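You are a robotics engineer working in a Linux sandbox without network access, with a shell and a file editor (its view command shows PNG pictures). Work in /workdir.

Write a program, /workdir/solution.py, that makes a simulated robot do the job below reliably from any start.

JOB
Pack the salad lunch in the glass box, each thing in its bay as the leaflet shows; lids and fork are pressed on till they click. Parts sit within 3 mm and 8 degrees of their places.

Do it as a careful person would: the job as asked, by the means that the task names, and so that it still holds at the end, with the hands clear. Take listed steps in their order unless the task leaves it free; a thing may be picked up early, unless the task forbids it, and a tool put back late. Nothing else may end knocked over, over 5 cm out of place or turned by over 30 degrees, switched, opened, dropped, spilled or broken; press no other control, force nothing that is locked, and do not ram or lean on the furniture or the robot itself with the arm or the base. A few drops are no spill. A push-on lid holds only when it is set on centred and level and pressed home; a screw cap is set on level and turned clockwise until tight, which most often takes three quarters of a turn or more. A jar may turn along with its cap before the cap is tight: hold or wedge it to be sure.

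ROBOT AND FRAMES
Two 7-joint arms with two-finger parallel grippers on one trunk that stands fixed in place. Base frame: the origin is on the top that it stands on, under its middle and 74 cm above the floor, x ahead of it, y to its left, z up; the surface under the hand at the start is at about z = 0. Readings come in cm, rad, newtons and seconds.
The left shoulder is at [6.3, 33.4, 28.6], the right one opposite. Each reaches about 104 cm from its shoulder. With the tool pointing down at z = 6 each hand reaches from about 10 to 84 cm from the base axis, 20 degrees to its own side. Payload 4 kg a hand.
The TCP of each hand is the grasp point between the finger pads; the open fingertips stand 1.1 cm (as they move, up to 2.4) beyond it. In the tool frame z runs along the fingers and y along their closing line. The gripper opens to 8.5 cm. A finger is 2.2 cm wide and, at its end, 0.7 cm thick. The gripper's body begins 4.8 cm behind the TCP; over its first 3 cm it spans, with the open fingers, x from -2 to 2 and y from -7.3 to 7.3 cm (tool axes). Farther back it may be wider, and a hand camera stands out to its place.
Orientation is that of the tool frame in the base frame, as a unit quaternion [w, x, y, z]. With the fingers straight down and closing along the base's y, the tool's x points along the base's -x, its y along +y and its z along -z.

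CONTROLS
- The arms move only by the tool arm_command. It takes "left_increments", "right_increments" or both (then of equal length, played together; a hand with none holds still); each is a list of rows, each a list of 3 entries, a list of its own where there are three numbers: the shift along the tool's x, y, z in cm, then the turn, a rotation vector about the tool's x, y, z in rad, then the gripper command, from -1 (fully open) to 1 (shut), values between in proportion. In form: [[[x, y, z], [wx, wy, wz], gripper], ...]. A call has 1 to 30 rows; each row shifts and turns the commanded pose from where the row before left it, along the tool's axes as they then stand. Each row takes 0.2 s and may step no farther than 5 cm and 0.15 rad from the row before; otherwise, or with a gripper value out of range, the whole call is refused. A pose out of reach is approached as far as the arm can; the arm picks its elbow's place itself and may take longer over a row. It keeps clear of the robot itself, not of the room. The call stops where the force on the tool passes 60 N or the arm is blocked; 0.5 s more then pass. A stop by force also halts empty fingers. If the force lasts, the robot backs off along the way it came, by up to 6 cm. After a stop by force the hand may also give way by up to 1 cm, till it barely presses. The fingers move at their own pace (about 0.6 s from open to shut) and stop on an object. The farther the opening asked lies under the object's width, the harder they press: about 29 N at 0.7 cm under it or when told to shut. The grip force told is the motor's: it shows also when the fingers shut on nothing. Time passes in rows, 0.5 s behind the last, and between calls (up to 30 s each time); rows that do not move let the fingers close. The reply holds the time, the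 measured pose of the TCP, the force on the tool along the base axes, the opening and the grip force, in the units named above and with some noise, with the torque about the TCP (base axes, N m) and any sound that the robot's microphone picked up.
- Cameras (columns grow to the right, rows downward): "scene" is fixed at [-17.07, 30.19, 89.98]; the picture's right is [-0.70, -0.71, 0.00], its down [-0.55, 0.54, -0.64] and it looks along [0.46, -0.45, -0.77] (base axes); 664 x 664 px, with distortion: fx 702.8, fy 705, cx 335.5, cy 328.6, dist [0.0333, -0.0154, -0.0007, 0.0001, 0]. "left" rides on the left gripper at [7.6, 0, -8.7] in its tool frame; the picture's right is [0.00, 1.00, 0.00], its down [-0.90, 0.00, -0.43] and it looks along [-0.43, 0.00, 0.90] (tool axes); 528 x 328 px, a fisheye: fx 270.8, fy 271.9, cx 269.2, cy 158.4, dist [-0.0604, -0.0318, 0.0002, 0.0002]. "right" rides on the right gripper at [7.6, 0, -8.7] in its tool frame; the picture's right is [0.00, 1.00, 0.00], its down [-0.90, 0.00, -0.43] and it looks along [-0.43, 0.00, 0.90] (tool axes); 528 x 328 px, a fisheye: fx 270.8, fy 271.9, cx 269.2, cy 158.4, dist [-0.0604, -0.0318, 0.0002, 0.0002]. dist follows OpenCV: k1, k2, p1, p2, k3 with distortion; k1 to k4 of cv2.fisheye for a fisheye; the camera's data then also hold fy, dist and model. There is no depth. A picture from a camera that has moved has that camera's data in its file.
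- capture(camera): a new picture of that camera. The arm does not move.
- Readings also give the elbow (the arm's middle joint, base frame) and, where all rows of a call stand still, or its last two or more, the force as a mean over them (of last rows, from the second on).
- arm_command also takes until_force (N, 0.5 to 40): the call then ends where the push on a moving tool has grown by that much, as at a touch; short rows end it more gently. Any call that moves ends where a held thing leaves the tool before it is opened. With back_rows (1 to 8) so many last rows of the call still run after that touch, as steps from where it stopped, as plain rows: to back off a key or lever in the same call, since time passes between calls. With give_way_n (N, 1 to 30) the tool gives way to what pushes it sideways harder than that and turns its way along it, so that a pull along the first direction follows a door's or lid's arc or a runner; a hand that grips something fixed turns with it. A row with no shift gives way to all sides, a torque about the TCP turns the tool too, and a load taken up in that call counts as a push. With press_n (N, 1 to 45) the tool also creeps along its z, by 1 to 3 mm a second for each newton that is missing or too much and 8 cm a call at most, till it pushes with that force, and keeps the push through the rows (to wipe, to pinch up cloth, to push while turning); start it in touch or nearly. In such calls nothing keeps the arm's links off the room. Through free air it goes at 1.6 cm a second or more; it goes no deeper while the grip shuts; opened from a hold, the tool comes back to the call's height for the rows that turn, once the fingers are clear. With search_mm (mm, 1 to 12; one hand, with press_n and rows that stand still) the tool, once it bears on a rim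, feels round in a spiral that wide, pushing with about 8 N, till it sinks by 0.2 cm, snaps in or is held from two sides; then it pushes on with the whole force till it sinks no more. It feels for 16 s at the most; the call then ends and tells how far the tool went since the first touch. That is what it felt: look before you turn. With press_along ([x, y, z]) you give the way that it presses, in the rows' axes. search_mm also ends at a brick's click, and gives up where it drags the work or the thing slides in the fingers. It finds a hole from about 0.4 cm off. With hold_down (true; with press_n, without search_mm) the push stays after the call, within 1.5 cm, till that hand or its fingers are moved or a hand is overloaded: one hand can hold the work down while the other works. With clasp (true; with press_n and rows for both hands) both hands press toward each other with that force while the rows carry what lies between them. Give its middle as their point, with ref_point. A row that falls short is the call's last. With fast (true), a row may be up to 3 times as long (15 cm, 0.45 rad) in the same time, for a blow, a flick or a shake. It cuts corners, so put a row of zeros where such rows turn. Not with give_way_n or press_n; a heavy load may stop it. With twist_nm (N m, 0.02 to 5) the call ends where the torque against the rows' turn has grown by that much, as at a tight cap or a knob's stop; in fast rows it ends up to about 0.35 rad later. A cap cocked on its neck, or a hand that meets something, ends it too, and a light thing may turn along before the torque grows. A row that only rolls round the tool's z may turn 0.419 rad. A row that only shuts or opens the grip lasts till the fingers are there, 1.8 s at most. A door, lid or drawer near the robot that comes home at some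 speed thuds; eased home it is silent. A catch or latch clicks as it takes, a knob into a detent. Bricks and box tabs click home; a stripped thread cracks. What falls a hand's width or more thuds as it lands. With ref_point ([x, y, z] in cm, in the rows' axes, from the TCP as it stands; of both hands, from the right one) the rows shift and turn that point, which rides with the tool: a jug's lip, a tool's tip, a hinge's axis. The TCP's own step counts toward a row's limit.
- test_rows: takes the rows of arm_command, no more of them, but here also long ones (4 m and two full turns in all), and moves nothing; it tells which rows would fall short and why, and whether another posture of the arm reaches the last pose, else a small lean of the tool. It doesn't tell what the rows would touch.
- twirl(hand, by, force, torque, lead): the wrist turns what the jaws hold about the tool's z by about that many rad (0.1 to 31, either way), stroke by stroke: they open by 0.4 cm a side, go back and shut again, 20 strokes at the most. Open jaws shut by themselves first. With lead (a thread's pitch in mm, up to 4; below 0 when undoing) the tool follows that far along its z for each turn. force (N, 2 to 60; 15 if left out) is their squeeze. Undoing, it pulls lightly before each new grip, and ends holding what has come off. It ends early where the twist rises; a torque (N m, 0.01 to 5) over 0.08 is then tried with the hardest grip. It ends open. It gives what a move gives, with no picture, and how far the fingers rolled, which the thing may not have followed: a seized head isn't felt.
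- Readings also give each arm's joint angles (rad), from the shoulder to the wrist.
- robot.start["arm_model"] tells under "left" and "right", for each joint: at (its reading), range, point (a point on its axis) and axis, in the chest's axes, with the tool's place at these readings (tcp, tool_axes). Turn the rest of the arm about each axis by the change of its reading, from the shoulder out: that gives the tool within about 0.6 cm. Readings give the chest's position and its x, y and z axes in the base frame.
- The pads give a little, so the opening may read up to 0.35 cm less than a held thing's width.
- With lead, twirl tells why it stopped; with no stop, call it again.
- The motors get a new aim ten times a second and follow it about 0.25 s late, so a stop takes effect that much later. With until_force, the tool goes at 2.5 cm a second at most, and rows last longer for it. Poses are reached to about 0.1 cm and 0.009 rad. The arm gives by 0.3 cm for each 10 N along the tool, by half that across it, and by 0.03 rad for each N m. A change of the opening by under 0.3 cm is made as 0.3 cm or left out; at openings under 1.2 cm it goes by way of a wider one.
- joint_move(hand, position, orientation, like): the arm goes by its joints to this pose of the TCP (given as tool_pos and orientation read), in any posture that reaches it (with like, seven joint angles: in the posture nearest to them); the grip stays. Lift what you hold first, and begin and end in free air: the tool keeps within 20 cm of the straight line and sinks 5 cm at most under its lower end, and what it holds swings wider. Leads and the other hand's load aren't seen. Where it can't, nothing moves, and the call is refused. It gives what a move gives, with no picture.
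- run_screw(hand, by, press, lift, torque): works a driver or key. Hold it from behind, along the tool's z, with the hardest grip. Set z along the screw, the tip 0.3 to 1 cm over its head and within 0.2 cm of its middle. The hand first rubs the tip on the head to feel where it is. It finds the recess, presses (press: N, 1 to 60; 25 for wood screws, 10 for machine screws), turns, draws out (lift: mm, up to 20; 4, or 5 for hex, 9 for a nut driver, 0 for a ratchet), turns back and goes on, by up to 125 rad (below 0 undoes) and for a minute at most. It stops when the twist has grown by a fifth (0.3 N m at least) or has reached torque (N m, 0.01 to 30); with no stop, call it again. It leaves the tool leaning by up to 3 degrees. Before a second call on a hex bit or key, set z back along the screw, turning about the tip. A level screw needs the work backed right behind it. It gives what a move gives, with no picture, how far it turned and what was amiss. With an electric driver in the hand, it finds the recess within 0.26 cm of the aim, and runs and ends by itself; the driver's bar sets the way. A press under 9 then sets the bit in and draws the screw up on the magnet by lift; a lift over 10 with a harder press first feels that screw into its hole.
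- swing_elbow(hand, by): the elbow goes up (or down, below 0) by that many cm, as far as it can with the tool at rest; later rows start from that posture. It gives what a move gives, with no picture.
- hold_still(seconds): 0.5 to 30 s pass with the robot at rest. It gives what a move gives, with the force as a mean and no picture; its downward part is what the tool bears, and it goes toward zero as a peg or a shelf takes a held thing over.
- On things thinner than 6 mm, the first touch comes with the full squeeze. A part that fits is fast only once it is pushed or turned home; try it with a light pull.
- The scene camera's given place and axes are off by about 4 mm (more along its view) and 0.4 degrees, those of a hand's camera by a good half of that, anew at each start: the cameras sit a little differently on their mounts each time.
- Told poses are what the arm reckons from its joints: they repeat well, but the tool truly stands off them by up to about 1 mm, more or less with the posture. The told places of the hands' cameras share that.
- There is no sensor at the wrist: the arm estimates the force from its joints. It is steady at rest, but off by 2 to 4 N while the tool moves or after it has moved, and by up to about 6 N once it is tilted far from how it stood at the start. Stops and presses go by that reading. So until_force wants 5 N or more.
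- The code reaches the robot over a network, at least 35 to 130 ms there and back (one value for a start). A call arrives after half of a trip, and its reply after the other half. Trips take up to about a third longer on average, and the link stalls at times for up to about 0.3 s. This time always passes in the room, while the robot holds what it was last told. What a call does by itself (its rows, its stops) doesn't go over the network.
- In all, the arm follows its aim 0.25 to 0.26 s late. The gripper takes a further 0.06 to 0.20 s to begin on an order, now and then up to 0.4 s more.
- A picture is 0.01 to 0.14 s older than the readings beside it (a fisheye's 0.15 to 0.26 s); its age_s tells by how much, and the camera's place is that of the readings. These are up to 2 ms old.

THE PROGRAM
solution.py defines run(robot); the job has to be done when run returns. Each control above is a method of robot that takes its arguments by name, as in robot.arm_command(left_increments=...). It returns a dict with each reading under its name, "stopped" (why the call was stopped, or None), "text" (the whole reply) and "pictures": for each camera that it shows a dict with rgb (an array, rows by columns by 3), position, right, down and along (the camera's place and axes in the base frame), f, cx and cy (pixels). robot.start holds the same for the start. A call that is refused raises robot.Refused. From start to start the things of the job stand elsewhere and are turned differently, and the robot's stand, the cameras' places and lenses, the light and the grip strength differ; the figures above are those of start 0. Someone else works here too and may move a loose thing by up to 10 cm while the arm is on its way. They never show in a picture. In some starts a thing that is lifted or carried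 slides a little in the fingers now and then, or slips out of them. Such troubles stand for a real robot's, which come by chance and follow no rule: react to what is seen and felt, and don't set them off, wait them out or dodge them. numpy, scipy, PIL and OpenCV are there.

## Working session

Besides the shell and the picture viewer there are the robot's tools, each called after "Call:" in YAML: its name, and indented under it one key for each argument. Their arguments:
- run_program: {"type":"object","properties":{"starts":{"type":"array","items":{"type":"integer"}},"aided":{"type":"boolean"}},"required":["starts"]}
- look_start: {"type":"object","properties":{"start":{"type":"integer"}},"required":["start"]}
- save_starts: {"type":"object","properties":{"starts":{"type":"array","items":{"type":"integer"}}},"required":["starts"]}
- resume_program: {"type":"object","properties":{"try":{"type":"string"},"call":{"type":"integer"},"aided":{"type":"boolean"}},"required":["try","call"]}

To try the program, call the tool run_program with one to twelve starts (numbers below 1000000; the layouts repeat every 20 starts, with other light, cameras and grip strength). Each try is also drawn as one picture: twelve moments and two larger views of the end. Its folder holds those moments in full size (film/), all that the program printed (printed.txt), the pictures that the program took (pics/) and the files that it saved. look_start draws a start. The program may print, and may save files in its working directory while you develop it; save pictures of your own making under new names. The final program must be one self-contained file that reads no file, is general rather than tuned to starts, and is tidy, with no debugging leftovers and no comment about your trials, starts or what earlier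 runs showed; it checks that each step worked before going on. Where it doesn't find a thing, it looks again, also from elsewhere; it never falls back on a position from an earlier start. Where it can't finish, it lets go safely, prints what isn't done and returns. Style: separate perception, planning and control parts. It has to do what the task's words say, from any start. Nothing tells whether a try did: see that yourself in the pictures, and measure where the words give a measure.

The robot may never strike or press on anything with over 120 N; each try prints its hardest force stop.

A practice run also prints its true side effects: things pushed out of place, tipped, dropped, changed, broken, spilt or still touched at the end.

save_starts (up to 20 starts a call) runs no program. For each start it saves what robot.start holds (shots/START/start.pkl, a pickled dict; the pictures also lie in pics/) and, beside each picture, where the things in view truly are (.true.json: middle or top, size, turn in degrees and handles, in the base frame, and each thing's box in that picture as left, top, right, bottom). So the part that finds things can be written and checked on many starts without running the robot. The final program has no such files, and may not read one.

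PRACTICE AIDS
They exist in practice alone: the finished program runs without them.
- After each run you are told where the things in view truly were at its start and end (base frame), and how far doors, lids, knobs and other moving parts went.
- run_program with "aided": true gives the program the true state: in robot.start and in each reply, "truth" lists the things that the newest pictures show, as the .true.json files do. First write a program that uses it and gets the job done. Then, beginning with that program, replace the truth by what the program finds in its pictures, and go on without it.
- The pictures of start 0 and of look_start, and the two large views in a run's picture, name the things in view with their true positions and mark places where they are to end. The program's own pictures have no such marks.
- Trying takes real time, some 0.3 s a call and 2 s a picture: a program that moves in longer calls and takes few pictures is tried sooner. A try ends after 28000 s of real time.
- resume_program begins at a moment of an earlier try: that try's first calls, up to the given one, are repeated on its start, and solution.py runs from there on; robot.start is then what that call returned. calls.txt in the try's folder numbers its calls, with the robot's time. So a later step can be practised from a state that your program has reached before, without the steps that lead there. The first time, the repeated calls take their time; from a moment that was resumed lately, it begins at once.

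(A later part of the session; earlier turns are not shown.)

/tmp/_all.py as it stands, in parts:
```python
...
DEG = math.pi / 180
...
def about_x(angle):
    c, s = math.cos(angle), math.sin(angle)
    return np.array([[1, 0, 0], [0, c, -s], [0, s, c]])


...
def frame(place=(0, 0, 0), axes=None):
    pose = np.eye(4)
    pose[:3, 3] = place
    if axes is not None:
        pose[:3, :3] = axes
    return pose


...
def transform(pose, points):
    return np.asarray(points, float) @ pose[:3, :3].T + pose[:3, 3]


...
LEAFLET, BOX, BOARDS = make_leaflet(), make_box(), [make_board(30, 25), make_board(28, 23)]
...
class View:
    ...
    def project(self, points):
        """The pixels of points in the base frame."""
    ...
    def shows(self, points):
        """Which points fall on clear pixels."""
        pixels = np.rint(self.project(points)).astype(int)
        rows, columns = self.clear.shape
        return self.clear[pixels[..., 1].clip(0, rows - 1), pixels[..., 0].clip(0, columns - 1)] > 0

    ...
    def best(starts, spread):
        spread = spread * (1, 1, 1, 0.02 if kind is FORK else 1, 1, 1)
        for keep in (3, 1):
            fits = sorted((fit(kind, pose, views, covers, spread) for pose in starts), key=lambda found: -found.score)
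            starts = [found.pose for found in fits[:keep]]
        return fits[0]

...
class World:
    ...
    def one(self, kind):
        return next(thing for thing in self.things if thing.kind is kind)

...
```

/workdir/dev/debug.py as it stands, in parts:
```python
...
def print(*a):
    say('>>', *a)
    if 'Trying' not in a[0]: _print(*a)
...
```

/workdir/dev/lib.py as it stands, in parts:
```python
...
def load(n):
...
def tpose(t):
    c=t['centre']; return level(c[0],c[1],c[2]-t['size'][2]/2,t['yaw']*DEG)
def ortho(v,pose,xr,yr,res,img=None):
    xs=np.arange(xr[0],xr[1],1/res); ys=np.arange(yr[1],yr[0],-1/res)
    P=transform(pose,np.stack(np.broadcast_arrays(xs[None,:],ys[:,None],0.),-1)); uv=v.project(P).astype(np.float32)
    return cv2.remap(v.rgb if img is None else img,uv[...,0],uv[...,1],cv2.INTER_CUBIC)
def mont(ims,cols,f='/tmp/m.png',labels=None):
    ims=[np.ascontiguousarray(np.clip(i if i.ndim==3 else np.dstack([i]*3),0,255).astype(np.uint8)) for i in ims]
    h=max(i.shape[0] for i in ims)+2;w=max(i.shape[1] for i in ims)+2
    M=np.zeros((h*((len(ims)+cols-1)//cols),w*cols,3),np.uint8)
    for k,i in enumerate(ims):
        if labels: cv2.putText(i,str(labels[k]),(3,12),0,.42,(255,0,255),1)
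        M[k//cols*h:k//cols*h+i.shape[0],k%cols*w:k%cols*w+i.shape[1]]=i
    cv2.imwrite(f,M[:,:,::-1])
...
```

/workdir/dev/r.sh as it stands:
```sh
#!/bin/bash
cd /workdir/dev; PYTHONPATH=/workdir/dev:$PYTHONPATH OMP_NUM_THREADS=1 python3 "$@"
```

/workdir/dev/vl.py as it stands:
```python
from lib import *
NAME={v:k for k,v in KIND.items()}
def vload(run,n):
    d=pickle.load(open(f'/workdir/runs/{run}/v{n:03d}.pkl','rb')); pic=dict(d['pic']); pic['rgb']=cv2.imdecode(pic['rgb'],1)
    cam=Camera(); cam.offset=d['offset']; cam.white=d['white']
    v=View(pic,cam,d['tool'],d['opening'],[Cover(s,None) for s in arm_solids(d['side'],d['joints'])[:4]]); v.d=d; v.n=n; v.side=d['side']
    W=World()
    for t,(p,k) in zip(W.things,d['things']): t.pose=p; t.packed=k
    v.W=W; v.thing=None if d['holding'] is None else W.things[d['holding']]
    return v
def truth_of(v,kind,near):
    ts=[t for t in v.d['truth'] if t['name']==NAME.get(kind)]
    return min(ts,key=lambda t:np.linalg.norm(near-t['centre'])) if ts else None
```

Call:
run_program:
  starts: [31,34,40,41,42,43]
  aided: true

```text
start 31: the program ran to its end; ended at 1121 s after 559 calls; force stops 0; side effects: none; picture: runs/030_start31/film.png
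truly, at the start (base frame, cm): glass lunch box middle [32.8, 11.0, 3.2], turned 13.0 degrees; long divider middle [33.9, 48.5, 3.6], turned 0.0 degrees; short divider middle [33.9, 43.2, 3.6], turned 0.0 degrees; short divider middle [33.9, 37.9, 3.6], turned 0.0 degrees; lettuce chunk middle [45.1, 31.7, 2.7], turned 164.0 degrees; boiled egg half middle [29.9, 32.2, 2.3], turned 163.0 degrees; dressing pot middle [23.1, -6.0, 2.9], turned -90.0 degrees; bacon pot middle [33.1, 0.4, 2.1], turned -27.0 degrees; pot lid middle [15.4, -20.5, 0.6], turned 102.0 degrees; pot lid middle [23.1, -29.6, 1.8], turned -90.0 degrees; lunch box lid middle [43.5, -23.1, 2.6], turned -158.0 degrees; travel fork middle [22.8, 47.5, 1.7], turned -78.0 degrees; prep board middle [31.9, -18.0, 0.6], turned -90.0 degrees; lunch leaflet middle [60.0, 11.6, 13.3], turned -89.0 degrees; prep board middle [31.9, 38.0, 1.1], turned -90.0 degrees
truly, at the end (base frame, cm): glass lunch box middle [32.8, 11.0, 3.2], turned 13.0 degrees; lettuce chunk middle [38.3, 9.1, 2.6], turned -167.0 degrees; lunch box lid middle [32.8, 11.0, 7.1], turned 13.0 degrees; travel fork middle [32.8, 11.0, 8.2], turned -167.0 degrees; prep board middle [31.9, 38.0, 1.1], turned -90.0 degrees
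The lunch is packed.

start 34: the program ran to its end; ended at 1210 s after 584 calls; force stops 0; side effects: none; picture: runs/030_start34/film.png
truly, at the start (base frame, cm): glass lunch box middle [30.4, 4.5, 3.2], turned 1.0 degrees; long divider middle [28.9, 43.5, 3.6], turned 0.0 degrees; short divider middle [28.9, 38.2, 3.6], turned 0.0 degrees; short divider middle [28.9, 32.9, 3.6], turned 0.0 degrees; lettuce chunk middle [31.7, 19.9, 3.1], turned 124.0 degrees; boiled egg half middle [21.7, 24.6, 2.3], turned -15.0 degrees; dressing pot middle [25.2, -4.9, 2.1], turned 9.0 degrees; bacon pot middle [18.1, -18.5, 2.9], turned -90.0 degrees; pot lid middle [-0.4, -22.3, 0.6], turned 90.0 degrees; pot lid middle [19.0, -29.0, 1.8], turned 157.0 degrees; lunch box lid middle [31.7, -23.0, 2.6], turned -90.0 degrees; travel fork middle [18.5, 37.8, 1.7], turned -88.0 degrees; lunch leaflet middle [53.4, 7.6, 13.3], turned -88.0 degrees; prep board middle [26.9, -23.0, 0.6], turned -90.0 degrees; prep board middle [26.9, 33.0, 1.1], turned -90.0 degrees
truly, at the end (base frame, cm): glass lunch box middle [30.4, 4.5, 3.2], turned 1.0 degrees; lunch box lid middle [30.4, 4.5, 7.1], turned 1.0 degrees; travel fork middle [30.4, 4.5, 8.2], turned -179.0 degrees; prep board middle [26.9, 32.9, 1.1], turned -90.0 degrees
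The lunch is packed.

start 40: the program ran to its end; ended at 1094 s after 561 calls; force stops 0; side effects: none; picture: runs/030_start40/film.png
truly, at the start (base frame, cm): glass lunch box middle [29.4, -9.6, 3.2], turned 170.0 degrees; long divider middle [34.8, 28.0, 3.6], turned 1.0 degrees; short divider middle [34.9, 22.7, 3.6], turned 1.0 degrees; short divider middle [34.9, 17.4, 3.6], turned 1.0 degrees; lettuce chunk middle [37.0, 7.8, 3.1], turned 16.0 degrees; boiled egg half middle [29.4, 4.4, 2.3], turned 101.0 degrees; dressing pot middle [22.6, -25.6, 2.9], turned -91.0 degrees; bacon pot middle [22.5, -33.1, 2.9], turned -91.0 degrees; pot lid middle [19.9, -41.8, 1.8], turned -26.0 degrees; pot lid middle [29.9, -32.5, 1.8], turned 86.0 degrees; lunch box lid middle [38.6, -48.5, 2.6], turned -147.0 degrees; travel fork middle [24.5, 22.2, 1.7], turned -87.0 degrees; prep board middle [31.3, -37.7, 0.6], turned -91.0 degrees; lunch leaflet middle [58.3, -11.8, 13.3], turned -89.0 degrees; prep board middle [32.9, 17.5, 1.1], turned -89.0 degrees
truly, at the end (base frame, cm): glass lunch box middle [29.5, -9.6, 3.2], turned 170.0 degrees; long divider middle [29.5, -9.6, 3.1], turned 79.0 degrees; short divider middle [24.7, -8.8, 3.1], turned -10.0 degrees; lettuce chunk middle [25.3, -5.6, 2.6], turned -11.0 degrees; boiled egg half middle [24.2, -11.9, 1.8], turned -10.0 degrees; dressing pot middle [34.8, -7.5, 2.4], turned -16.0 degrees; lunch box lid middle [29.5, -9.6, 7.1], turned 170.0 degrees; travel fork middle [29.5, -9.6, 8.2], turned -10.0 degrees; prep board middle [31.3, -37.7, 0.6], turned -91.0 degrees
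The lunch is packed.

start 41: the program ran to its end; ended at 1019 s after 499 calls; force stops 0; side effects: none; picture: runs/030_start41/film.png
truly, at the start (base frame, cm): glass lunch box middle [28.2, -1.8, 3.2], turned -170.0 degrees; long divider middle [37.0, 38.9, 3.6], turned -8.0 degrees; short divider middle [36.2, 33.7, 3.6], turned -8.0 degrees; short divider middle [35.5, 28.4, 3.6], turned -8.0 degrees; lettuce chunk middle [44.8, 16.7, 2.8], turned -15.0 degrees; boiled egg half middle [23.1, 18.2, 2.3], turned -51.0 degrees; dressing pot middle [23.1, -16.0, 2.9], turned -90.0 degrees; bacon pot middle [23.1, -23.5, 2.9], turned -90.0 degrees; pot lid middle [13.6, -25.0, 0.6], turned 154.0 degrees; pot lid middle [24.2, -31.2, 1.8], turned 83.0 degrees; lunch box lid middle [40.8, -33.8, 2.6], turned 27.0 degrees; travel fork middle [25.9, 34.7, 1.7], turned -96.0 degrees; lunch leaflet middle [60.5, 2.5, 13.3], turned -89.0 degrees; prep board middle [31.9, -28.0, 0.6], turned -90.0 degrees; prep board middle [33.5, 28.8, 1.1], turned -98.0 degrees
truly, at the end (base frame, cm): glass lunch box middle [28.2, -1.8, 3.2], turned -170.0 degrees; long divider middle [28.2, -1.8, 3.1], turned -80.0 degrees; short divider middle [23.5, -2.6, 3.1], turned 10.0 degrees; boiled egg half middle [32.5, 2.2, 1.8], turned -170.0 degrees; dressing pot middle [24.0, -5.7, 2.4], turned 1.0 degrees; bacon pot middle [22.9, 0.6, 2.4], turned 180.0 degrees; pot lid middle [24.0, -5.7, 3.9], turned 35.0 degrees; pot lid middle [22.9, 0.6, 3.9], turned -147.0 degrees; lunch box lid middle [28.2, -1.8, 7.1], turned -170.0 degrees; travel fork middle [28.2, -1.8, 8.2], turned -170.0 degrees
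The lunch is packed.

start 42: the program ran to its end; ended at 1129 s after 564 calls; force stops 0; side effects: none; picture: runs/030_start42/film.png
truly, at the start (base frame, cm): glass lunch box middle [28.9, 10.5, 3.2], turned -90.0 degrees; long divider middle [33.9, 49.1, 3.6], turned 2.0 degrees; short divider middle [34.1, 43.8, 3.6], turned 2.0 degrees; short divider middle [34.4, 38.5, 3.6], turned 2.0 degrees; lettuce chunk middle [39.4, 27.3, 3.1], turned 83.0 degrees; boiled egg half middle [29.1, 25.9, 2.3], turned -133.0 degrees; dressing pot middle [37.0, -3.7, 2.9], turned 81.0 degrees; bacon pot middle [26.9, -9.2, 2.9], turned -116.0 degrees; pot lid middle [8.4, -16.3, 0.6], turned 154.0 degrees; pot lid middle [28.9, -18.9, 1.8], turned -164.0 degrees; lunch box lid middle [42.9, -26.1, 2.4], turned 92.0 degrees; travel fork middle [23.8, 43.0, 1.7], turned -86.0 degrees; lunch leaflet middle [59.0, 13.9, 13.3], turned -93.0 degrees; prep board middle [32.4, 38.5, 1.1], turned -88.0 degrees; prep board middle [32.9, -18.0, 0.6], turned -93.0 degrees
truly, at the end (base frame, cm): glass lunch box middle [28.9, 10.5, 3.2], turned -90.0 degrees; lunch box lid middle [28.9, 10.5, 7.1], turned -90.0 degrees; travel fork middle [28.9, 10.5, 8.2], turned -90.0 degrees; prep board middle [32.4, 38.5, 1.1], turned -88.0 degrees
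The lunch is packed.

start 43: the program ran to its end; ended at 1070 s after 519 calls; force stops 0; side effects: none; picture: runs/030_start43/film.png
truly, at the start (base frame, cm): glass lunch box middle [28.4, 4.7, 3.2], turned -162.0 degrees; long divider middle [30.6, 46.3, 3.6], turned -8.0 degrees; short divider middle [29.9, 41.0, 3.6], turned -8.0 degrees; short divider middle [29.2, 35.7, 3.6], turned -8.0 degrees; lettuce chunk middle [37.0, 26.6, 3.1], turned -44.0 degrees; boiled egg half middle [22.8, 23.4, 2.3], turned -3.0 degrees; dressing pot middle [18.1, -11.0, 2.9], turned -90.0 degrees; bacon pot middle [20.0, -26.6, 2.9], turned -1.0 degrees; pot lid middle [8.1, -23.4, 0.6], turned -155.0 degrees; pot lid middle [18.1, -34.6, 1.8], turned -90.0 degrees; lunch box lid middle [31.7, -23.0, 2.6], turned -90.0 degrees; travel fork middle [19.6, 42.0, 1.7], turned -95.0 degrees; lunch leaflet middle [54.4, 4.9, 13.3], turned -90.0 degrees; prep board middle [26.9, -23.0, 0.6], turned -90.0 degrees; prep board middle [27.3, 36.1, 1.1], turned -98.0 degrees
truly, at the end (base frame, cm): glass lunch box middle [28.4, 4.7, 3.2], turned -162.0 degrees; short divider middle [23.7, 3.2, 3.1], turned 18.0 degrees; boiled egg half middle [32.1, 9.1, 1.8], turned -161.0 degrees; dressing pot middle [24.8, 0.0, 2.4], turned 27.0 degrees; lunch box lid middle [28.4, 4.7, 7.1], turned 18.0 degrees; travel fork middle [28.4, 4.7, 8.2], turned -162.0 degrees; prep board middle [27.3, 36.1, 1.1], turned -98.0 degrees
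The lunch is packed.
```

```bash
cd /workdir/dev; cat fin.py; ./r.sh fin.py 030; grep -hE ">>|blocked" ../runs/030_*/log.txt | cut -c1-170; cp -r parts /tmp/parts_1230
```

```text
from vl import *
import re
for run in sorted(glob.glob('/workdir/runs/'+sys.argv[1]+'_*')):
    last={}; box=None
    for f in sorted(glob.glob(run+'/v*.pkl')):
        T=pickle.load(open(f,'rb'))['truth']; b=[t for t in T if t['name']=='glass lunch box']
        if not b: continue
        B=tpose(b[0])
        if B[1,0]>0: B=B@level(0,0,0,math.pi)
        if box is not None and B[:3,0]@box[:3,0]<0: B=B@level(0,0,0,math.pi)
        box=B
        for t in T:
            k=KIND.get(t['name'])
            if k in (None,BOX): continue
            p=transform(inverse(B),t['centre'])
            if abs(p[0])<9 and abs(p[1])<6 and p[2]<8.4: last[(k.name,np.sign(p[0]) if k in(SHORT_DIVIDER,POT_LID) else 0,np.sign(p[1]) if k is POT_LID else 0)]=(p,t['yaw']*DEG-yaw_of(B),t['tilt'])
    out=[]
    for (n,_,_),(p,y,tl) in last.items():
        ref={'long divider':(0,0),'short divider':(4.87,0),'box lid':(0,0),'fork':(0,0)}.get(n,(4.83,3.18))
        d=abs(p[:2])-ref; out.append(f"{n.split()[0][:3]}{n.split()[-1][0]} {np.linalg.norm(d):.2f}"+('*' if np.linalg.norm(d)>.22 else '')+(f' t{tl}' if tl>2 else ''))
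    print(run.split('_')[-1],' '.join(out))
start31 lond 0.10 shod 0.05 shod 0.11 letl 0.14 egge 0.09 drep 0.02 bacp 0.02 potl 0.02 potl 0.02 boxl 0.00 forf 0.00
start34 lond 0.14 shod 0.11 shod 0.03 letl 0.08 egge 0.17 drep 0.19 bacp 0.12 potl 0.19 potl 0.12 boxl 0.00 forf 0.00
start40 lond 0.00 shod 0.05 shod 0.05 letl 0.03 egge 0.01 drep 0.19 bacp 0.11 potl 0.19 potl 0.11 boxl 0.00 forf 0.00
start41 lond 0.00 shod 0.05 shod 0.11 letl 0.14 egge 0.10 drep 0.07 bacp 0.11 potl 0.07 potl 0.11 boxl 0.00 forf 0.00
start42 lond 0.00 shod 0.07 shod 0.03 letl 0.04 egge 0.04 drep 0.07 bacp 0.19 potl 0.07 potl 0.19 boxl 0.00 forf 0.00
start43 lond 0.00 shod 0.03 shod 0.07 letl 0.07 egge 0.15 drep 0.18 bacp 0.08 potl 0.18 potl 0.08 boxl 0.00 forf 0.00
#557 >> The lunch is packed.
#146 >> Trying again, since the arm stopped: stopped in row 5 (left hand): the held thing left the tool; the commanded pose is now the measured one.
#318 >> Trying again, since the arm stopped: stopped in row 1 (right hand): the held thing left the tool; the commanded pose is now the measured one.
#582 >> The lunch is packed.
#177 >> Trying again, since the lettuce has moved.
#185 >> Trying again, since the lettuce is not where it was.
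#559 >> The lunch is packed.
#497 >> The lunch is packed.
#283 >> Trying again, since the bacon pot has moved.
#291 >> Trying again, since the bacon pot is not where it was.
#513 >> Trying again, since the arm stopped: stopped in row 4 (left hand): the held thing left the tool; the commanded pose is now the measured one.
#562 >> The lunch is packed.
#440 >> Trying again, since the box lid has moved.
#517 >> The lunch is packed.
```

View /workdir/runs/030_start34/film.png

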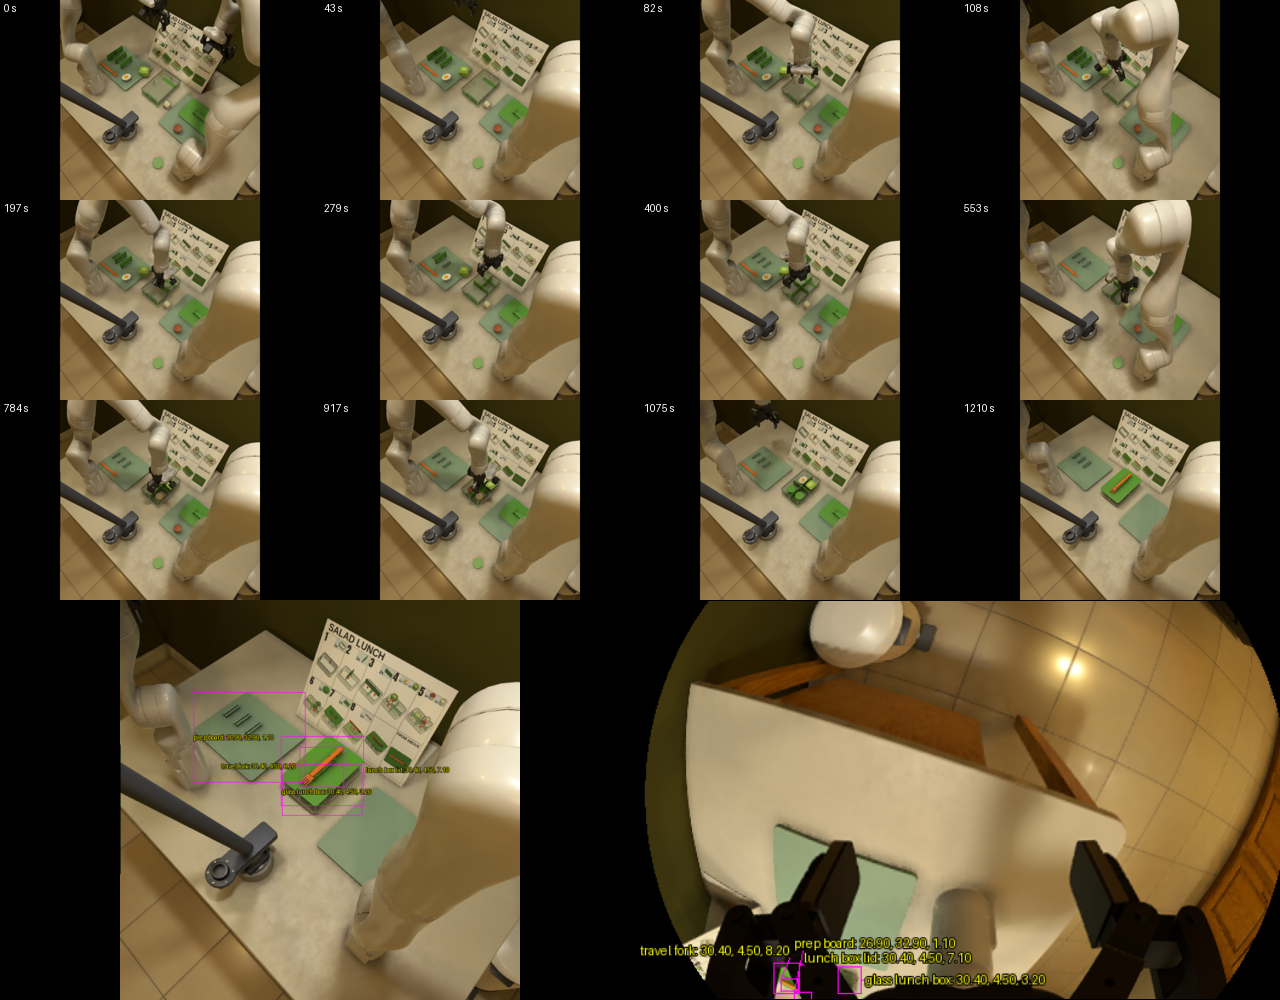

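```bash
cd /workdir; ls; ls dev | tr '\n' ' '; cat dev/parts/14_things.py
```

```text
__pycache__
dev
pics
runs
shots
solution.py
start0
tab.py
ba0.py base.py base2.py build.sh cal0L.npy cal0L5.npy collect.py data debug.py dr.py e1.py e2.py e3.py e4.py e5.py e6.py e7.py ed.py fin.py g.py inj.sh inject.py jb.py last.py leaf.py lib.py lying.py m1.py mk.sh mont.py moves.py panels.pkl par.sh parts r.sh shp.py slips.py t1.py t10.py t11.py t12.py t13.py t14.py t15.py t16.py t17.py t18.py t2.py t20.py t21.py t22.py t23.py t24.py t25.py t26.py t27.py t3.py t4.py t5.py t6.py t7.py t8.py t9.py vl.py x1.py x2.py 

# =============================================================================================
# The things of the job
# =============================================================================================

BOX_FLOOR, BOARD_TOP = 0.7, 1.2

# A patch is a convex part that shows in one material. A flat one faces up (1) or down (-1).
Patch = namedtuple("Patch", "material corners facing", defaults=[0])


ON_FACE, ON_END = [about_x(90 * DEG), about_x(-90 * DEG)], [about_y(90 * DEG), about_y(-90 * DEG)]
UPRIGHT, UPSIDE_DOWN = [np.eye(3)], [about_x(math.pi)]


def has_fallen(pose):
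    return pose[2, 2] < 0.5


class Kind:
    """The looks and the bulk of a kind of thing.

    Its outline repeats after a turn by period (0 if it is round); turns are those at which it is
    easily mistaken for itself; falls are the other ways in which it can come to lie, and then it
    may show other patches.
    """

    def __init__(self, name, size, patches, solids, period=math.pi, turns=(0,), falls=(), body=(),
                 fallen_patches=None):
        self.name, self.size, self.patches, self.solids = name, np.array(size, float), patches, solids
        self.fallen_patches = fallen_patches or patches
        self.period, self.turns, self.falls = period, np.array(turns) * DEG, falls
        self.material = patches[0].material
        self.middle = np.array([0, 0, size[2] / 2])
        self.hull = np.vstack([patch.corners for patch in (*patches, *self.fallen_patches)] + list(body))

    def patches_at(self, pose):
        return self.fallen_patches if has_fallen(pose) else self.patches

    def turned(self, pose, axes):
        """The pose turned about the thing's middle, in its own axes."""
        return pose @ frame(self.middle, axes) @ frame(-self.middle)

    def resting(self, x, y, support, axes):
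        """The pose in which it lies on a support with its middle over x, y."""
        pose = frame(np.array([x, y, 0]) - axes @ self.middle, axes)
        lowest = transform(pose, self.hull)[:, 2].min() if axes[2, 2] < 0.999 else pose[2, 3]
        return shifted(pose, UP * (support - lowest))


def slab(length, width, radius, bottom, top, centre=0.0):
    return np.vstack([rounded_outline(length, width, radius, z, centre) for z in (bottom, top)])


def drum(bottom_width, bottom, top_width, top):
    return np.vstack([oval_outline(bottom_width, bottom_width, bottom),
                      oval_outline(top_width, top_width, top)])


def make_leaflet():
    """The sheet on its stand, known by the green lids that are printed in its lower row."""
    sheet = frame((0, 0, 13.3), about_x(60 * DEG))
    slanted = np.array([(-2.3, 2.3, 0), (3.6, 0.8, 0), (2.3, -2.3, 0), (-3.6, -0.8, 0)])
    prints = [slanted + (-8.1, -7.7, 0), slanted + (8.0, -7.1, 0),
              rounded_outline(7.2, 4.9, 0, 0) + (16.0, -8.35, 0)]
    return Kind("leaflet", (42, 16, 27), [Patch("green", transform(sheet, each)) for each in prints],
                [Solid(sheet @ frame((0, 0.4, 0)), (42.4, 30.4, 0.4)), block(42, 12, 0, 13, y=6)],
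                period=2 * math.pi)


def make_box():
    """The glass hardly shows; the box is known by the two green strips under its floor."""
    strips = [Patch("green", rounded_outline(2.4, 10.4, 0, 0.15, side * 7.6), 1) for side in (-1, 1)]
    walls = [block(20, 0.4, 0, 6.3, y=side * 6.5) for side in (-1, 1)]
    walls += [block(0.4, 13.4, 0, 6.3, x=side * 9.8) for side in (-1, 1)]
    return Kind("glass box", (20, 13.4, 6.3), strips, walls + [block(20, 13.4, 0, BOX_FLOOR)])


def make_board(length, width):
    return Kind("board", (length, width, BOARD_TOP), [Patch("board", slab(length, width, 1.2, 0.6, BOARD_TOP))],
                [block(length, width, 0, BOARD_TOP, 1.2)])


def make_divider(name, length, ribs=()):
    """Standing, a divider has its lower edge hidden."""
    return Kind(name, (length, 0.3, 4.8), [Patch("green", slab(length, 0.3, 0, 0.3, 4.83))],
                [block(length, 0.3, 0, 4.8), *ribs], falls=ON_FACE[:1], body=[rib.corners() for rib in ribs],
                fallen_patches=[Patch("green", slab(length, 0.3, 0, 0, 4.8))])


def make_egg():
    """Half an egg with its cut face up; the yolk lies a little toward -x."""
    patches = [Patch("yolk", oval_outline(2.44, 2.44, 2.3, -0.2), 1),
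               Patch("pale", oval_outline(5.56, 4.34, 2.27), 1)]
    bowl = [oval_outline(5.5 * scale, 4.3 * scale, z) for z, scale in ((0, 0.4), (0.5, 0.7), (1.3, 0.92))]
    return Kind("egg", (5.5, 4.3, 2.2), patches, [block(5.5, 4.3, 0, 2.2, 2.1)],
                turns=range(0, 360, 45), body=bowl)


def make_pot(name, material):
    """Standing, a pot shows its glass under the filling's top; lying, it shows the whole filling."""
    standing = [Patch(material, oval_outline(4.0, 4.0, 3.23), 1), Patch("glass", drum(3.96, 0.02, 3.98, 3.24))]
    lying = [Patch(material, oval_outline(4.0, 4.0, 3.1), 1), Patch("glass", drum(3.7, 0.1, 4.02, 3.1))]
    return Kind(name, (4.3, 4.3, 3.4), standing, [block(4.3, 4.3, 0, 3.4, 2.15)], period=0,
                falls=[about_y(86 * DEG)], body=[drum(3.82, 0, 4.3, 3.4)], fallen_patches=lying)


LEAFLET, BOX, BOARDS = make_leaflet(), make_box(), [make_board(30, 25), make_board(28, 23)]
LONG_DIVIDER = make_divider("long divider", 12.3, [block(1.0, 1.1, 1.3, 4.8)])
SHORT_DIVIDER = make_divider("short divider", 9.2)
LETTUCE = Kind("lettuce", (5.5, 5.0, 3.8), [Patch("leaf", slab(5.44, 4.8, 1.2, 0.15, 3.86))],
               [block(5.5, 5.0, 0, 3.8, 1.2)], turns=(0, 45, 90, 135))
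EGG, DRESSING, BACON = make_egg(), make_pot("dressing pot", "pale"), make_pot("bacon pot", "red")
POT_LID = Kind("pot lid", (5, 5, 1.1), [Patch("green", drum(4.88, 0.03, 4.94, 1.1))],
               [block(5, 5, 0, 1.1, 2.5)], period=0)
BOX_LID = Kind("box lid", (20.4, 13.8, 2.7), [Patch("green", slab(20.36, 13.76, 1.28, 0.75, 0.96))],
               [block(20.4, 13.8, 0, 1.0, 1.2), block(9, 2.4, 1.0, 2.0)]
               + [block(1.2, 2.4, 2.0, 2.7, x=side * 3.9) for side in (-1, 1)],
               body=[slab(19, 12.4, 1, 0, 0.7)])
FORK = Kind("fork", (16, 2.2, 0.9),
            [Patch("red", np.vstack([slab(12.05, 1.4, 0, 0.4, 0.7, -1.92), slab(12.05, 1.1, 0, 0, 0.9, -1.92)])),
             Patch("red", slab(3.4, 2.17, 0, 0.2, 0.42, 6.15))],
            [block(12.5, 1.4, 0, 0.9, x=-1.75), block(3.5, 2.2, 0, 0.5, x=6.25)], turns=(0, 180))
FIXTURES, DIVIDERS = (LEAFLET, BOX, *BOARDS), (LONG_DIVIDER, SHORT_DIVIDER)
SOFT, POTS, CLICKING = (LETTUCE, EGG), (DRESSING, BACON), (POT_LID, BOX_LID, FORK)
DIVIDER_RAIL = block(5.6, 1.6, 0, 1.0)

# A place lies in the frame of the thing that holds it. The box's x is to the right in the leaflet.
Place = namedtuple("Place", "kind holder pose")
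LEAFLET_STEPS = [
    Place(LONG_DIVIDER, BOX, level(0, 0, BOX_FLOOR, math.pi / 2)),
    Place(SHORT_DIVIDER, BOX, level(-4.87, 0, BOX_FLOOR)),
    Place(SHORT_DIVIDER, BOX, level(4.87, 0, BOX_FLOOR)),
    Place(LETTUCE, BOX, level(-4.83, 3.18, BOX_FLOOR)),
    Place(EGG, BOX, level(-4.83, -3.18, BOX_FLOOR)),
    Place(DRESSING, BOX, level(4.83, 3.18, BOX_FLOOR)),
    Place(BACON, BOX, level(4.83, -3.18, BOX_FLOOR)),
    Place(POT_LID, DRESSING, level(0, 0, 2.6)),
    Place(POT_LID, BACON, level(0, 0, 2.6)),
    Place(BOX_LID, BOX, level(0, 0, 5.75)),
    Place(FORK, BOX_LID, level(0.05, 0, 2.0)),
]
HEIGHTS_IN_BOX = {**{place.kind: (BOX_FLOOR,) for place in LEAFLET_STEPS},
                  POT_LID: (BOX_FLOOR, 3.35), BOX_LID: (5.8,), FORK: (7.8, 6.7)}
```

View /workdir/start0/pics/000_scene.png

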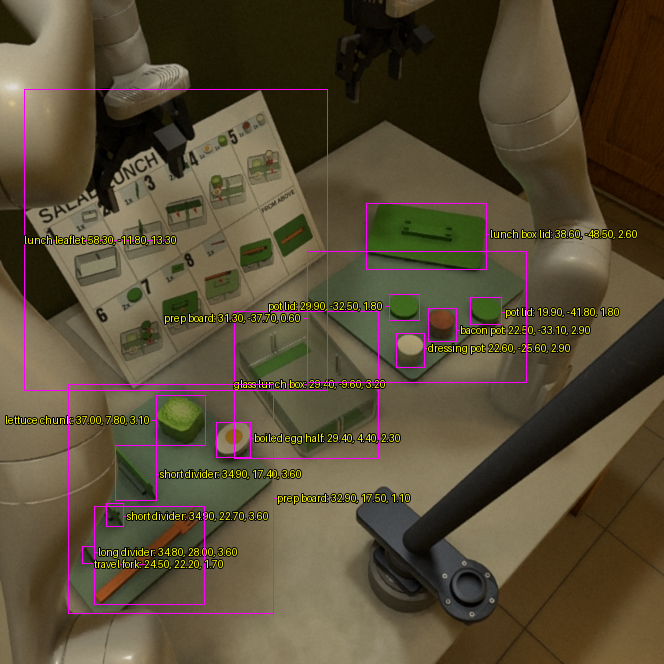

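```bash
cd /workdir/dev; cat leaf.py; cat vl.py; python3 -c "
import pickle; d=pickle.load(open('panels.pkl','rb')); print(type(d), len(d)); 
print(list(d.keys())[:30] if isinstance(d,dict) else type(d[0]))"
```

```text
from g import *
import glob
x=np.load('cal0L.npy')
# plane from image-to-image matches
vs={n:V(f'../runs/004_start0/leaf_{n}.pkl') for n in ['00','01','02','03','04','10','11','12','13','14']}
for v in vs.values(): v.set(x[7:13])
def plane(q):
    Rz=rz(q[1]); return np.array([q[2],-11.6,13.3]),Rz@[0,-1,0.],Rz@[math.sin(q[0]),0,math.cos(q[0])]
def hit(v,uv,q):
    o,ex,ey=plane(q); n=np.cross(ex,ey); r=v.ray(uv); P=v.t+r*(((o-v.t)@n)/(r@n))[:,None]; return np.c_[(P-o)@ex,(P-o)@ey]
q=np.array([math.radians(27),math.radians(1),55.8])
sift=cv2.SIFT_create(contrastThreshold=.02); K={}
for n,v in vs.items():
    k,d=sift.detectAndCompute(cv2.resize(cv2.cvtColor(v.rgb,cv2.COLOR_RGB2GRAY),None,fx=2,fy=2),None); K[n]=((np.array([a.pt for a in k])-.5)/2,d)
M=[]
ns=list(vs)
for a,b in list(zip(ns[1:],ns[2:]))+[('04','11'),('03','10'),('01','14'),('02','13')]:
    m=[i for i,j in cv2.BFMatcher().knnMatch(K[a][1],K[b][1],k=2) if i.distance<.75*j.distance]
    M.append((a,b,K[a][0][[i.queryIdx for i in m]],K[b][0][[i.trainIdx for i in m]]))
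def res(q): return np.concatenate([(hit(vs[a],ua,q)-hit(vs[b],ub,q)).ravel() for a,b,ua,ub in M])
for fs in (1,.2,.05): q=least_squares(res,q,loss='cauchy',f_scale=fs).x
print(np.degrees(q[:2]),q[2],(abs(res(q))<.1).mean(),len(res(q)))
o,ex,ey=plane(q)
def pan(n,cx,cy):
    im=vs[n].ortho(o+cx*ex+cy*ey,ex,ey,(-4.3,4.3),(-3.5,3.5),90).astype(float)
    bg=cv2.GaussianBlur(cv2.dilate(im,np.ones((151,151))),(0,0),40)
    return np.clip(im/bg*245,0,255).astype(np.uint8)
ims=[pan('03',8,3.3),pan('04',16,3.3),pan('14',-16,-9.7),pan('10',16,-9.7)]
pickle.dump(ims,open('panels.pkl','wb'))
save('../pics/a.png',ims[:2],ims[2:])
from lib import *
NAME={v:k for k,v in KIND.items()}
def vload(run,n):
    d=pickle.load(open(f'/workdir/runs/{run}/v{n:03d}.pkl','rb')); pic=dict(d['pic']); pic['rgb']=cv2.imdecode(pic['rgb'],1)
    cam=Camera(); cam.offset=d['offset']; cam.white=d['white']
    v=View(pic,cam,d['tool'],d['opening'],[Cover(s,None) for s in arm_solids(d['side'],d['joints'])[:4]]); v.d=d; v.n=n; v.side=d['side']
    W=World()
    for t,(p,k) in zip(W.things,d['things']): t.pose=p; t.packed=k
    v.W=W; v.thing=None if d['holding'] is None else W.things[d['holding']]
    return v
def truth_of(v,kind,near):
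    ts=[t for t in v.d['truth'] if t['name']==NAME.get(kind)]
    return min(ts,key=lambda t:np.linalg.norm(near-t['centre'])) if ts else None
<class 'list'> 4
<class 'numpy.ndarray'>
```

```bash
cd /workdir/dev; cat parts/20_views.py; cat lib.py | head -60
```

```text
# =============================================================================================
# Perception: pictures and colours
# =============================================================================================

DARK_LEVEL = 5

# How much a pixel looks like each material. The measures are logarithms of colour ratios, taken
# against the table top: green to red, green to blue, and a hue that shadows leave unchanged.
MATERIALS = {
    "green": lambda gr, gb, hue: ramp(hue, 0.24, 0.48) * ramp(gr, 0.10, 0.22),
    "leaf": lambda gr, gb, hue: ramp(gb + 0.5 * gr, 0.2, 0.65) * ramp(gr, -0.06, 0.04),
    "board": lambda gr, gb, hue: ramp(hue, 0.06, 0.17),
    "yolk": lambda gr, gb, hue: ramp(gb, 0.25, 0.8) * ramp(-gr, -0.02, 0.08) * ramp(hue, -0.08, 0.06),
    "red": lambda gr, gb, hue: ramp(-hue, 0.04, 0.22),
    "pale": lambda gr, gb, hue: ramp(-abs(hue - 0.02), -0.17, -0.08),
    "glass": lambda gr, gb, hue: np.ones_like(hue),
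}


class Camera:
    """What has been learnt about a hand's camera: how it sits on its mount and what white is."""

    def __init__(self):
        self.offset = np.zeros(6)
        self.white = np.ones(3, np.float32)

    def balance(self, views):
        """Take the bare table top, which fills most of these views, as white."""
        x, y = np.meshgrid(np.arange(4, 50.0), np.arange(-55, 56.0))
        table = np.stack([x, y, 0 * x], -1).reshape(-1, 3)
        colours = np.vstack([view.sample(view.smooth, view.project(table[view.shows(table)])[None])[0]
                             for view in views]) + DARK_LEVEL
        colours = colours[(colours.max(1) < 250) & (colours.min(1) > 40)]
        ratios = np.log(colours / colours[:, 1:2])
        typical = np.median(ratios, 0)
        for width in (0.12, 0.08, 0.05):
            typical = np.median(ratios[abs(ratios - typical).max(1) < width], 0)
        self.white = np.exp(typical).astype(np.float32)


class View:
    """One picture of a hand's fisheye camera."""

    def __init__(self, picture, camera, tool, opening, covers=()):
        self.covers = list(covers)
        self.rgb, self.camera, self.tool, self.opening = picture["rgb"], camera, tool, opening
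        u, _, vt = np.linalg.svd(np.array([picture[axis] for axis in ("right", "down", "along")]).T)
        self.told = frame(picture["position"], u @ vt)
        self.focal = np.array([picture["f"], picture["fy"]])
        self.centre = np.array([picture["cx"], picture["cy"]]) - 0.5
        self.lens = np.r_[np.asarray(picture["dist"])[3::-1], 1.0]
        self.smooth = cv2.GaussianBlur(self.rgb.astype(np.float32), (0, 0), 0.7)
        self.layers = {}
        self.clear = self.clear_of_hand()

    @property
    def pose(self):
        return nudged(self.told, self.camera.offset)

    @property
    def eye(self):
        return self.pose[:3, 3]

    def project(self, points):
        """The pixels of points in the base frame."""
        pose = self.pose
        local = (points - pose[:3, 3]) @ pose[:3, :3]
        radius = np.hypot(local[..., 0], local[..., 1]) + 1e-9
        angle = np.minimum(np.arctan2(radius, local[..., 2]), 1.25)
        bent = angle * np.polyval(self.lens, angle ** 2)
        return local[..., :2] * (bent / radius)[..., None] * self.focal + self.centre

    def clear_of_hand(self):
        """The pixels that the lens covers and the gripper leaves free."""
        rows, columns = self.rgb.shape[:2]
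        mask = np.zeros((rows, columns), np.uint8)
        cv2.circle(mask, np.rint(self.centre).astype(int), int(0.88 * self.focal[0]), 1, -1)
        mask[:3], mask[-3:] = 0, 0
        for part in gripper_parts(self.opening):
            outline = cv2.convexHull(np.rint(self.project(transform(self.tool, part))).astype(np.int32))
            cv2.fillConvexPoly(mask, outline, 0)
            cv2.polylines(mask, [outline], True, 0, 5)
        return mask

    @staticmethod
    def sample(image, pixels):
        pixels = pixels.astype(np.float32)
        return cv2.remap(image, pixels[..., 0], pixels[..., 1], cv2.INTER_LINEAR,
                         borderMode=cv2.BORDER_REPLICATE)

    def shows(self, points):
        """Which points fall on clear pixels."""
        pixels = np.rint(self.project(points)).astype(int)
        rows, columns = self.clear.shape
        return self.clear[pixels[..., 1].clip(0, rows - 1), pixels[..., 0].clip(0, columns - 1)] > 0

    def hue_at(self, points):
        colour = self.sample(self.smooth, self.project(points)[None])[0].mean(0)
        red, green, blue = (colour + DARK_LEVEL) / self.camera.white
        return math.log(green / red) + 0.38 * math.log(green / blue)

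    def layer(self, material):
        """Per pixel: brightness, two colour differences, and the likeness to a material."""
        if material not in self.layers:
            red, green, blue = cv2.split((self.smooth + DARK_LEVEL) / self.camera.white)
            gr, gb = (cv2.GaussianBlur(np.log(green / other), (0, 0), 0.6) for other in (red, blue))
            likeness = MATERIALS[material](gr, gb, gr + 0.38 * gb)
            self.layers[material] = cv2.merge([(red + 2 * green + blue) / 4, 2 * (green - red),
                                               0.8 * (green - blue), likeness.astype(np.float32)])
        return self.layers[material]
import glob, pickle, sys, os, time
_src=''.join(open(f).read() for f in sorted(glob.glob('/workdir/dev/parts/[0-9]*.py')))
open('/tmp/_all.py','w').write(_src)
exec(compile(_src,'/tmp/_all.py','exec'))
np.set_printoptions(precision=3,suppress=True,linewidth=200)
def load(n):
    d=pickle.load(open(f'/workdir/dev/data/{n}.pkl','rb')); cams={s:Camera() for s in SIDES}; vs=[]
    for e in d['log']:
        v=View(e['pic'],cams[e['side']],e['tool'],e['opening']); v.label=e['label']; v.side=e['side']; vs.append(v)
        ps=postures(v.side,v.tool)
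        if ps and v.label=='survey': v.covers=[Cover(q,None) for q in arm_solids(v.side,ps[0].joints)[:4]]
    T={}
    for t in d['truth']: T.setdefault(t['name'],[]).append(t)
    return vs,cams,T
def tpose(t):
    c=t['centre']; return level(c[0],c[1],c[2]-t['size'][2]/2,t['yaw']*DEG)
def ortho(v,pose,xr,yr,res,img=None):
    xs=np.arange(xr[0],xr[1],1/res); ys=np.arange(yr[1],yr[0],-1/res)
    P=transform(pose,np.stack(np.broadcast_arrays(xs[None,:],ys[:,None],0.),-1)); uv=v.project(P).astype(np.float32)
    return cv2.remap(v.rgb if img is None else img,uv[...,0],uv[...,1],cv2.INTER_CUBIC)
def mont(ims,cols,f='/tmp/m.png',labels=None):
    ims=[np.ascontiguousarray(np.clip(i if i.ndim==3 else np.dstack([i]*3),0,255).astype(np.uint8)) for i in ims]
    h=max(i.shape[0] for i in ims)+2;w=max(i.shape[1] for i in ims)+2
    M=np.zeros((h*((len(ims)+cols-1)//cols),w*cols,3),np.uint8)
    for k,i in enumerate(ims):
        if labels: cv2.putText(i,str(labels[k]),(3,12),0,.42,(255,0,255),1)
        M[k//cols*h:k//cols*h+i.shape[0],k%cols*w:k%cols*w+i.shape[1]]=i
    cv2.imwrite(f,M[:,:,::-1])
def crop(v,p,r,size,img=None):
    uv=v.project(np.array(p,float)); s=size/(2*r)
    return cv2.warpAffine(v.rgb if img is None else img,np.array([[s,0,size/2-s*uv[0]],[0,s,size/2-s*uv[1]]]),(size,size),flags=cv2.INTER_CUBIC)
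KIND={'glass lunch box':BOX,'long divider':LONG_DIVIDER,'short divider':SHORT_DIVIDER,'lettuce chunk':LETTUCE,'boiled egg half':EGG,'dressing pot':DRESSING,'bacon pot':BACON,'pot lid':POT_LID,'lunch box lid':BOX_LID,'travel fork':FORK}
def ready(n,cal=True,keep=None):
    vs,cams,T=load(n); T['_box']={}
    for s in SIDES:
        cams[s].balance([v for v in vs if v.side==s and v.label=='survey'])
        if cal: T['_box'][s]=calibrate(cams[s],tpose(T['glass lunch box'][0]),[v for v in vs if v.side==s and v.label=='box'],[])
    for v in vs: v.layers={}
    if keep: vs=[v for v in vs if v.label in keep]
    return vs,cams,T
def tcovers(T,me):
    return [Cover(s.placed(tpose(t)),KIND[k].patches[0].material) for k in KIND if k!='glass lunch box' for t in T[k] if t is not me for s in KIND[k].solids]
def draw(v,kind,pose,r=None,size=240,covers=[],gain=1):
    mid=transform(pose,kind.middle); uv=v.project(mid)
    if r is None: r=1.25*abs(v.project(transform(pose,kind.hull))-uv).max()
    im=np.clip(crop(v,mid,r,size)*float(gain),0,255).astype(np.uint8); s=size/(2*r)
    for p in kind.patches_at(pose):
        e=find_edges(p,pose,v,covers,2)
        if e is None: continue
        for q,o,w in zip(v.project(e.points),e.offsets,e.strengths):
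            x,y=((q-uv)*s+size/2).round().astype(int); g=w*math.exp(-(o/1.1)**2)
            cv2.circle(im,(x,y),1,(0,0,255) if g>.5 else (255,0,0),-1)
    return im
```

```bash
cd /workdir/dev; cat > t28.py <<'E'
from vl import *
ims=[];labs=[];seen=set()
for run in sorted(glob.glob('/workdir/runs/0[23]*_start*'),reverse=True):
    n=int(run.split('start')[-1])
    if n%20 in seen or len(glob.glob(run+'/v*.pkl'))<22: continue
    r=run.split('/')[-1]; L=vload(r,20).W.one(LEAFLET).pose
    if L is None: continue
    S=L@frame((0,0,13.3),about_x(60*DEG)); best=None
    for k in range(1,40):
        try: v=vload(r,k)
        except Exception: break
        P=transform(S,np.array([(x,y,0) for x in (4,12,20) for y in (-1,3,7)]))
        if v.shows(P).all():
            a=cv2.contourArea(cv2.convexHull(v.project(P).astype(np.float32)))
            if best is None or a>best[0]: best=(a,v)
    if best is None: continue
    seen.add(n%20); im=ortho(best[1],S,(3,21),(-1.5,9),17).astype(float); ims.append(im/np.percentile(im,85,(0,1))*235); labs.append(n)
print(sorted(seen)); mont(ims,4,labels=labs)
E
./r.sh t28.py
```

```text
[14, 16]
```

View /tmp/m.png

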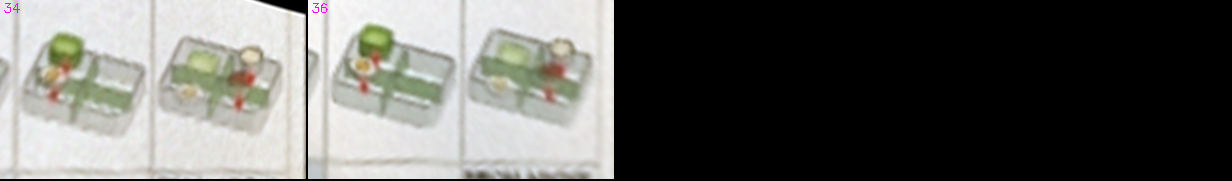

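```bash
cd /workdir/dev; ls ../shots ../shots/1 ../shots/1/pics; cat > t28.py <<'E'
from vl import *
import json
ims=[];labs=[]
for n in range(20):
    st=pickle.load(open(f'/workdir/shots/{n}/start.pkl','rb')); p=st['pictures']['scene']
    T=json.load(open(glob.glob(f'/workdir/shots/{n}/**/*scene*.true.json',recursive=True)[0]))
    T=T if isinstance(T,list) else T.get('things',T)
    t=[t for t in T if 'leaflet' in t['name']][0]
    L=tpose(t)@frame((0,-2.3,0)); L[2,3]=0
    S=L@frame((0,0,13.3),about_x(60*DEG)); res=17
    xs=np.arange(3,21,1/res); ys=np.arange(9,-1.5,-1/res)
    P=transform(S,np.stack(np.broadcast_arrays(xs[None,:],ys[:,None],0.),-1))
    R=np.array([p[a] for a in('right','down','along')]); q=(P-p['position'])@R.T
    uv=(q[...,:2]/q[...,2:]*p['f']+(p['cx'],p['cy'])).astype(np.float32)
    im=cv2.remap(p['rgb'],uv[...,0],uv[...,1],cv2.INTER_CUBIC).astype(float)
    ims.append(im/np.percentile(im,85,(0,1))*235); labs.append(n)
mont(ims,4,labels=labs)
E
./r.sh t28.py
```

```text
../shots:
0
1
10
11
12
13
14
15
16
17
18
19
2
3
4
5
6
7
8
9

../shots/1:
pics
start.pkl

../shots/1/pics:
000_left.json
000_left.png
000_left.true.json
000_right.json
000_right.png
000_right.true.json
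000_scene.json
000_scene.png
000_scene.true.json
```

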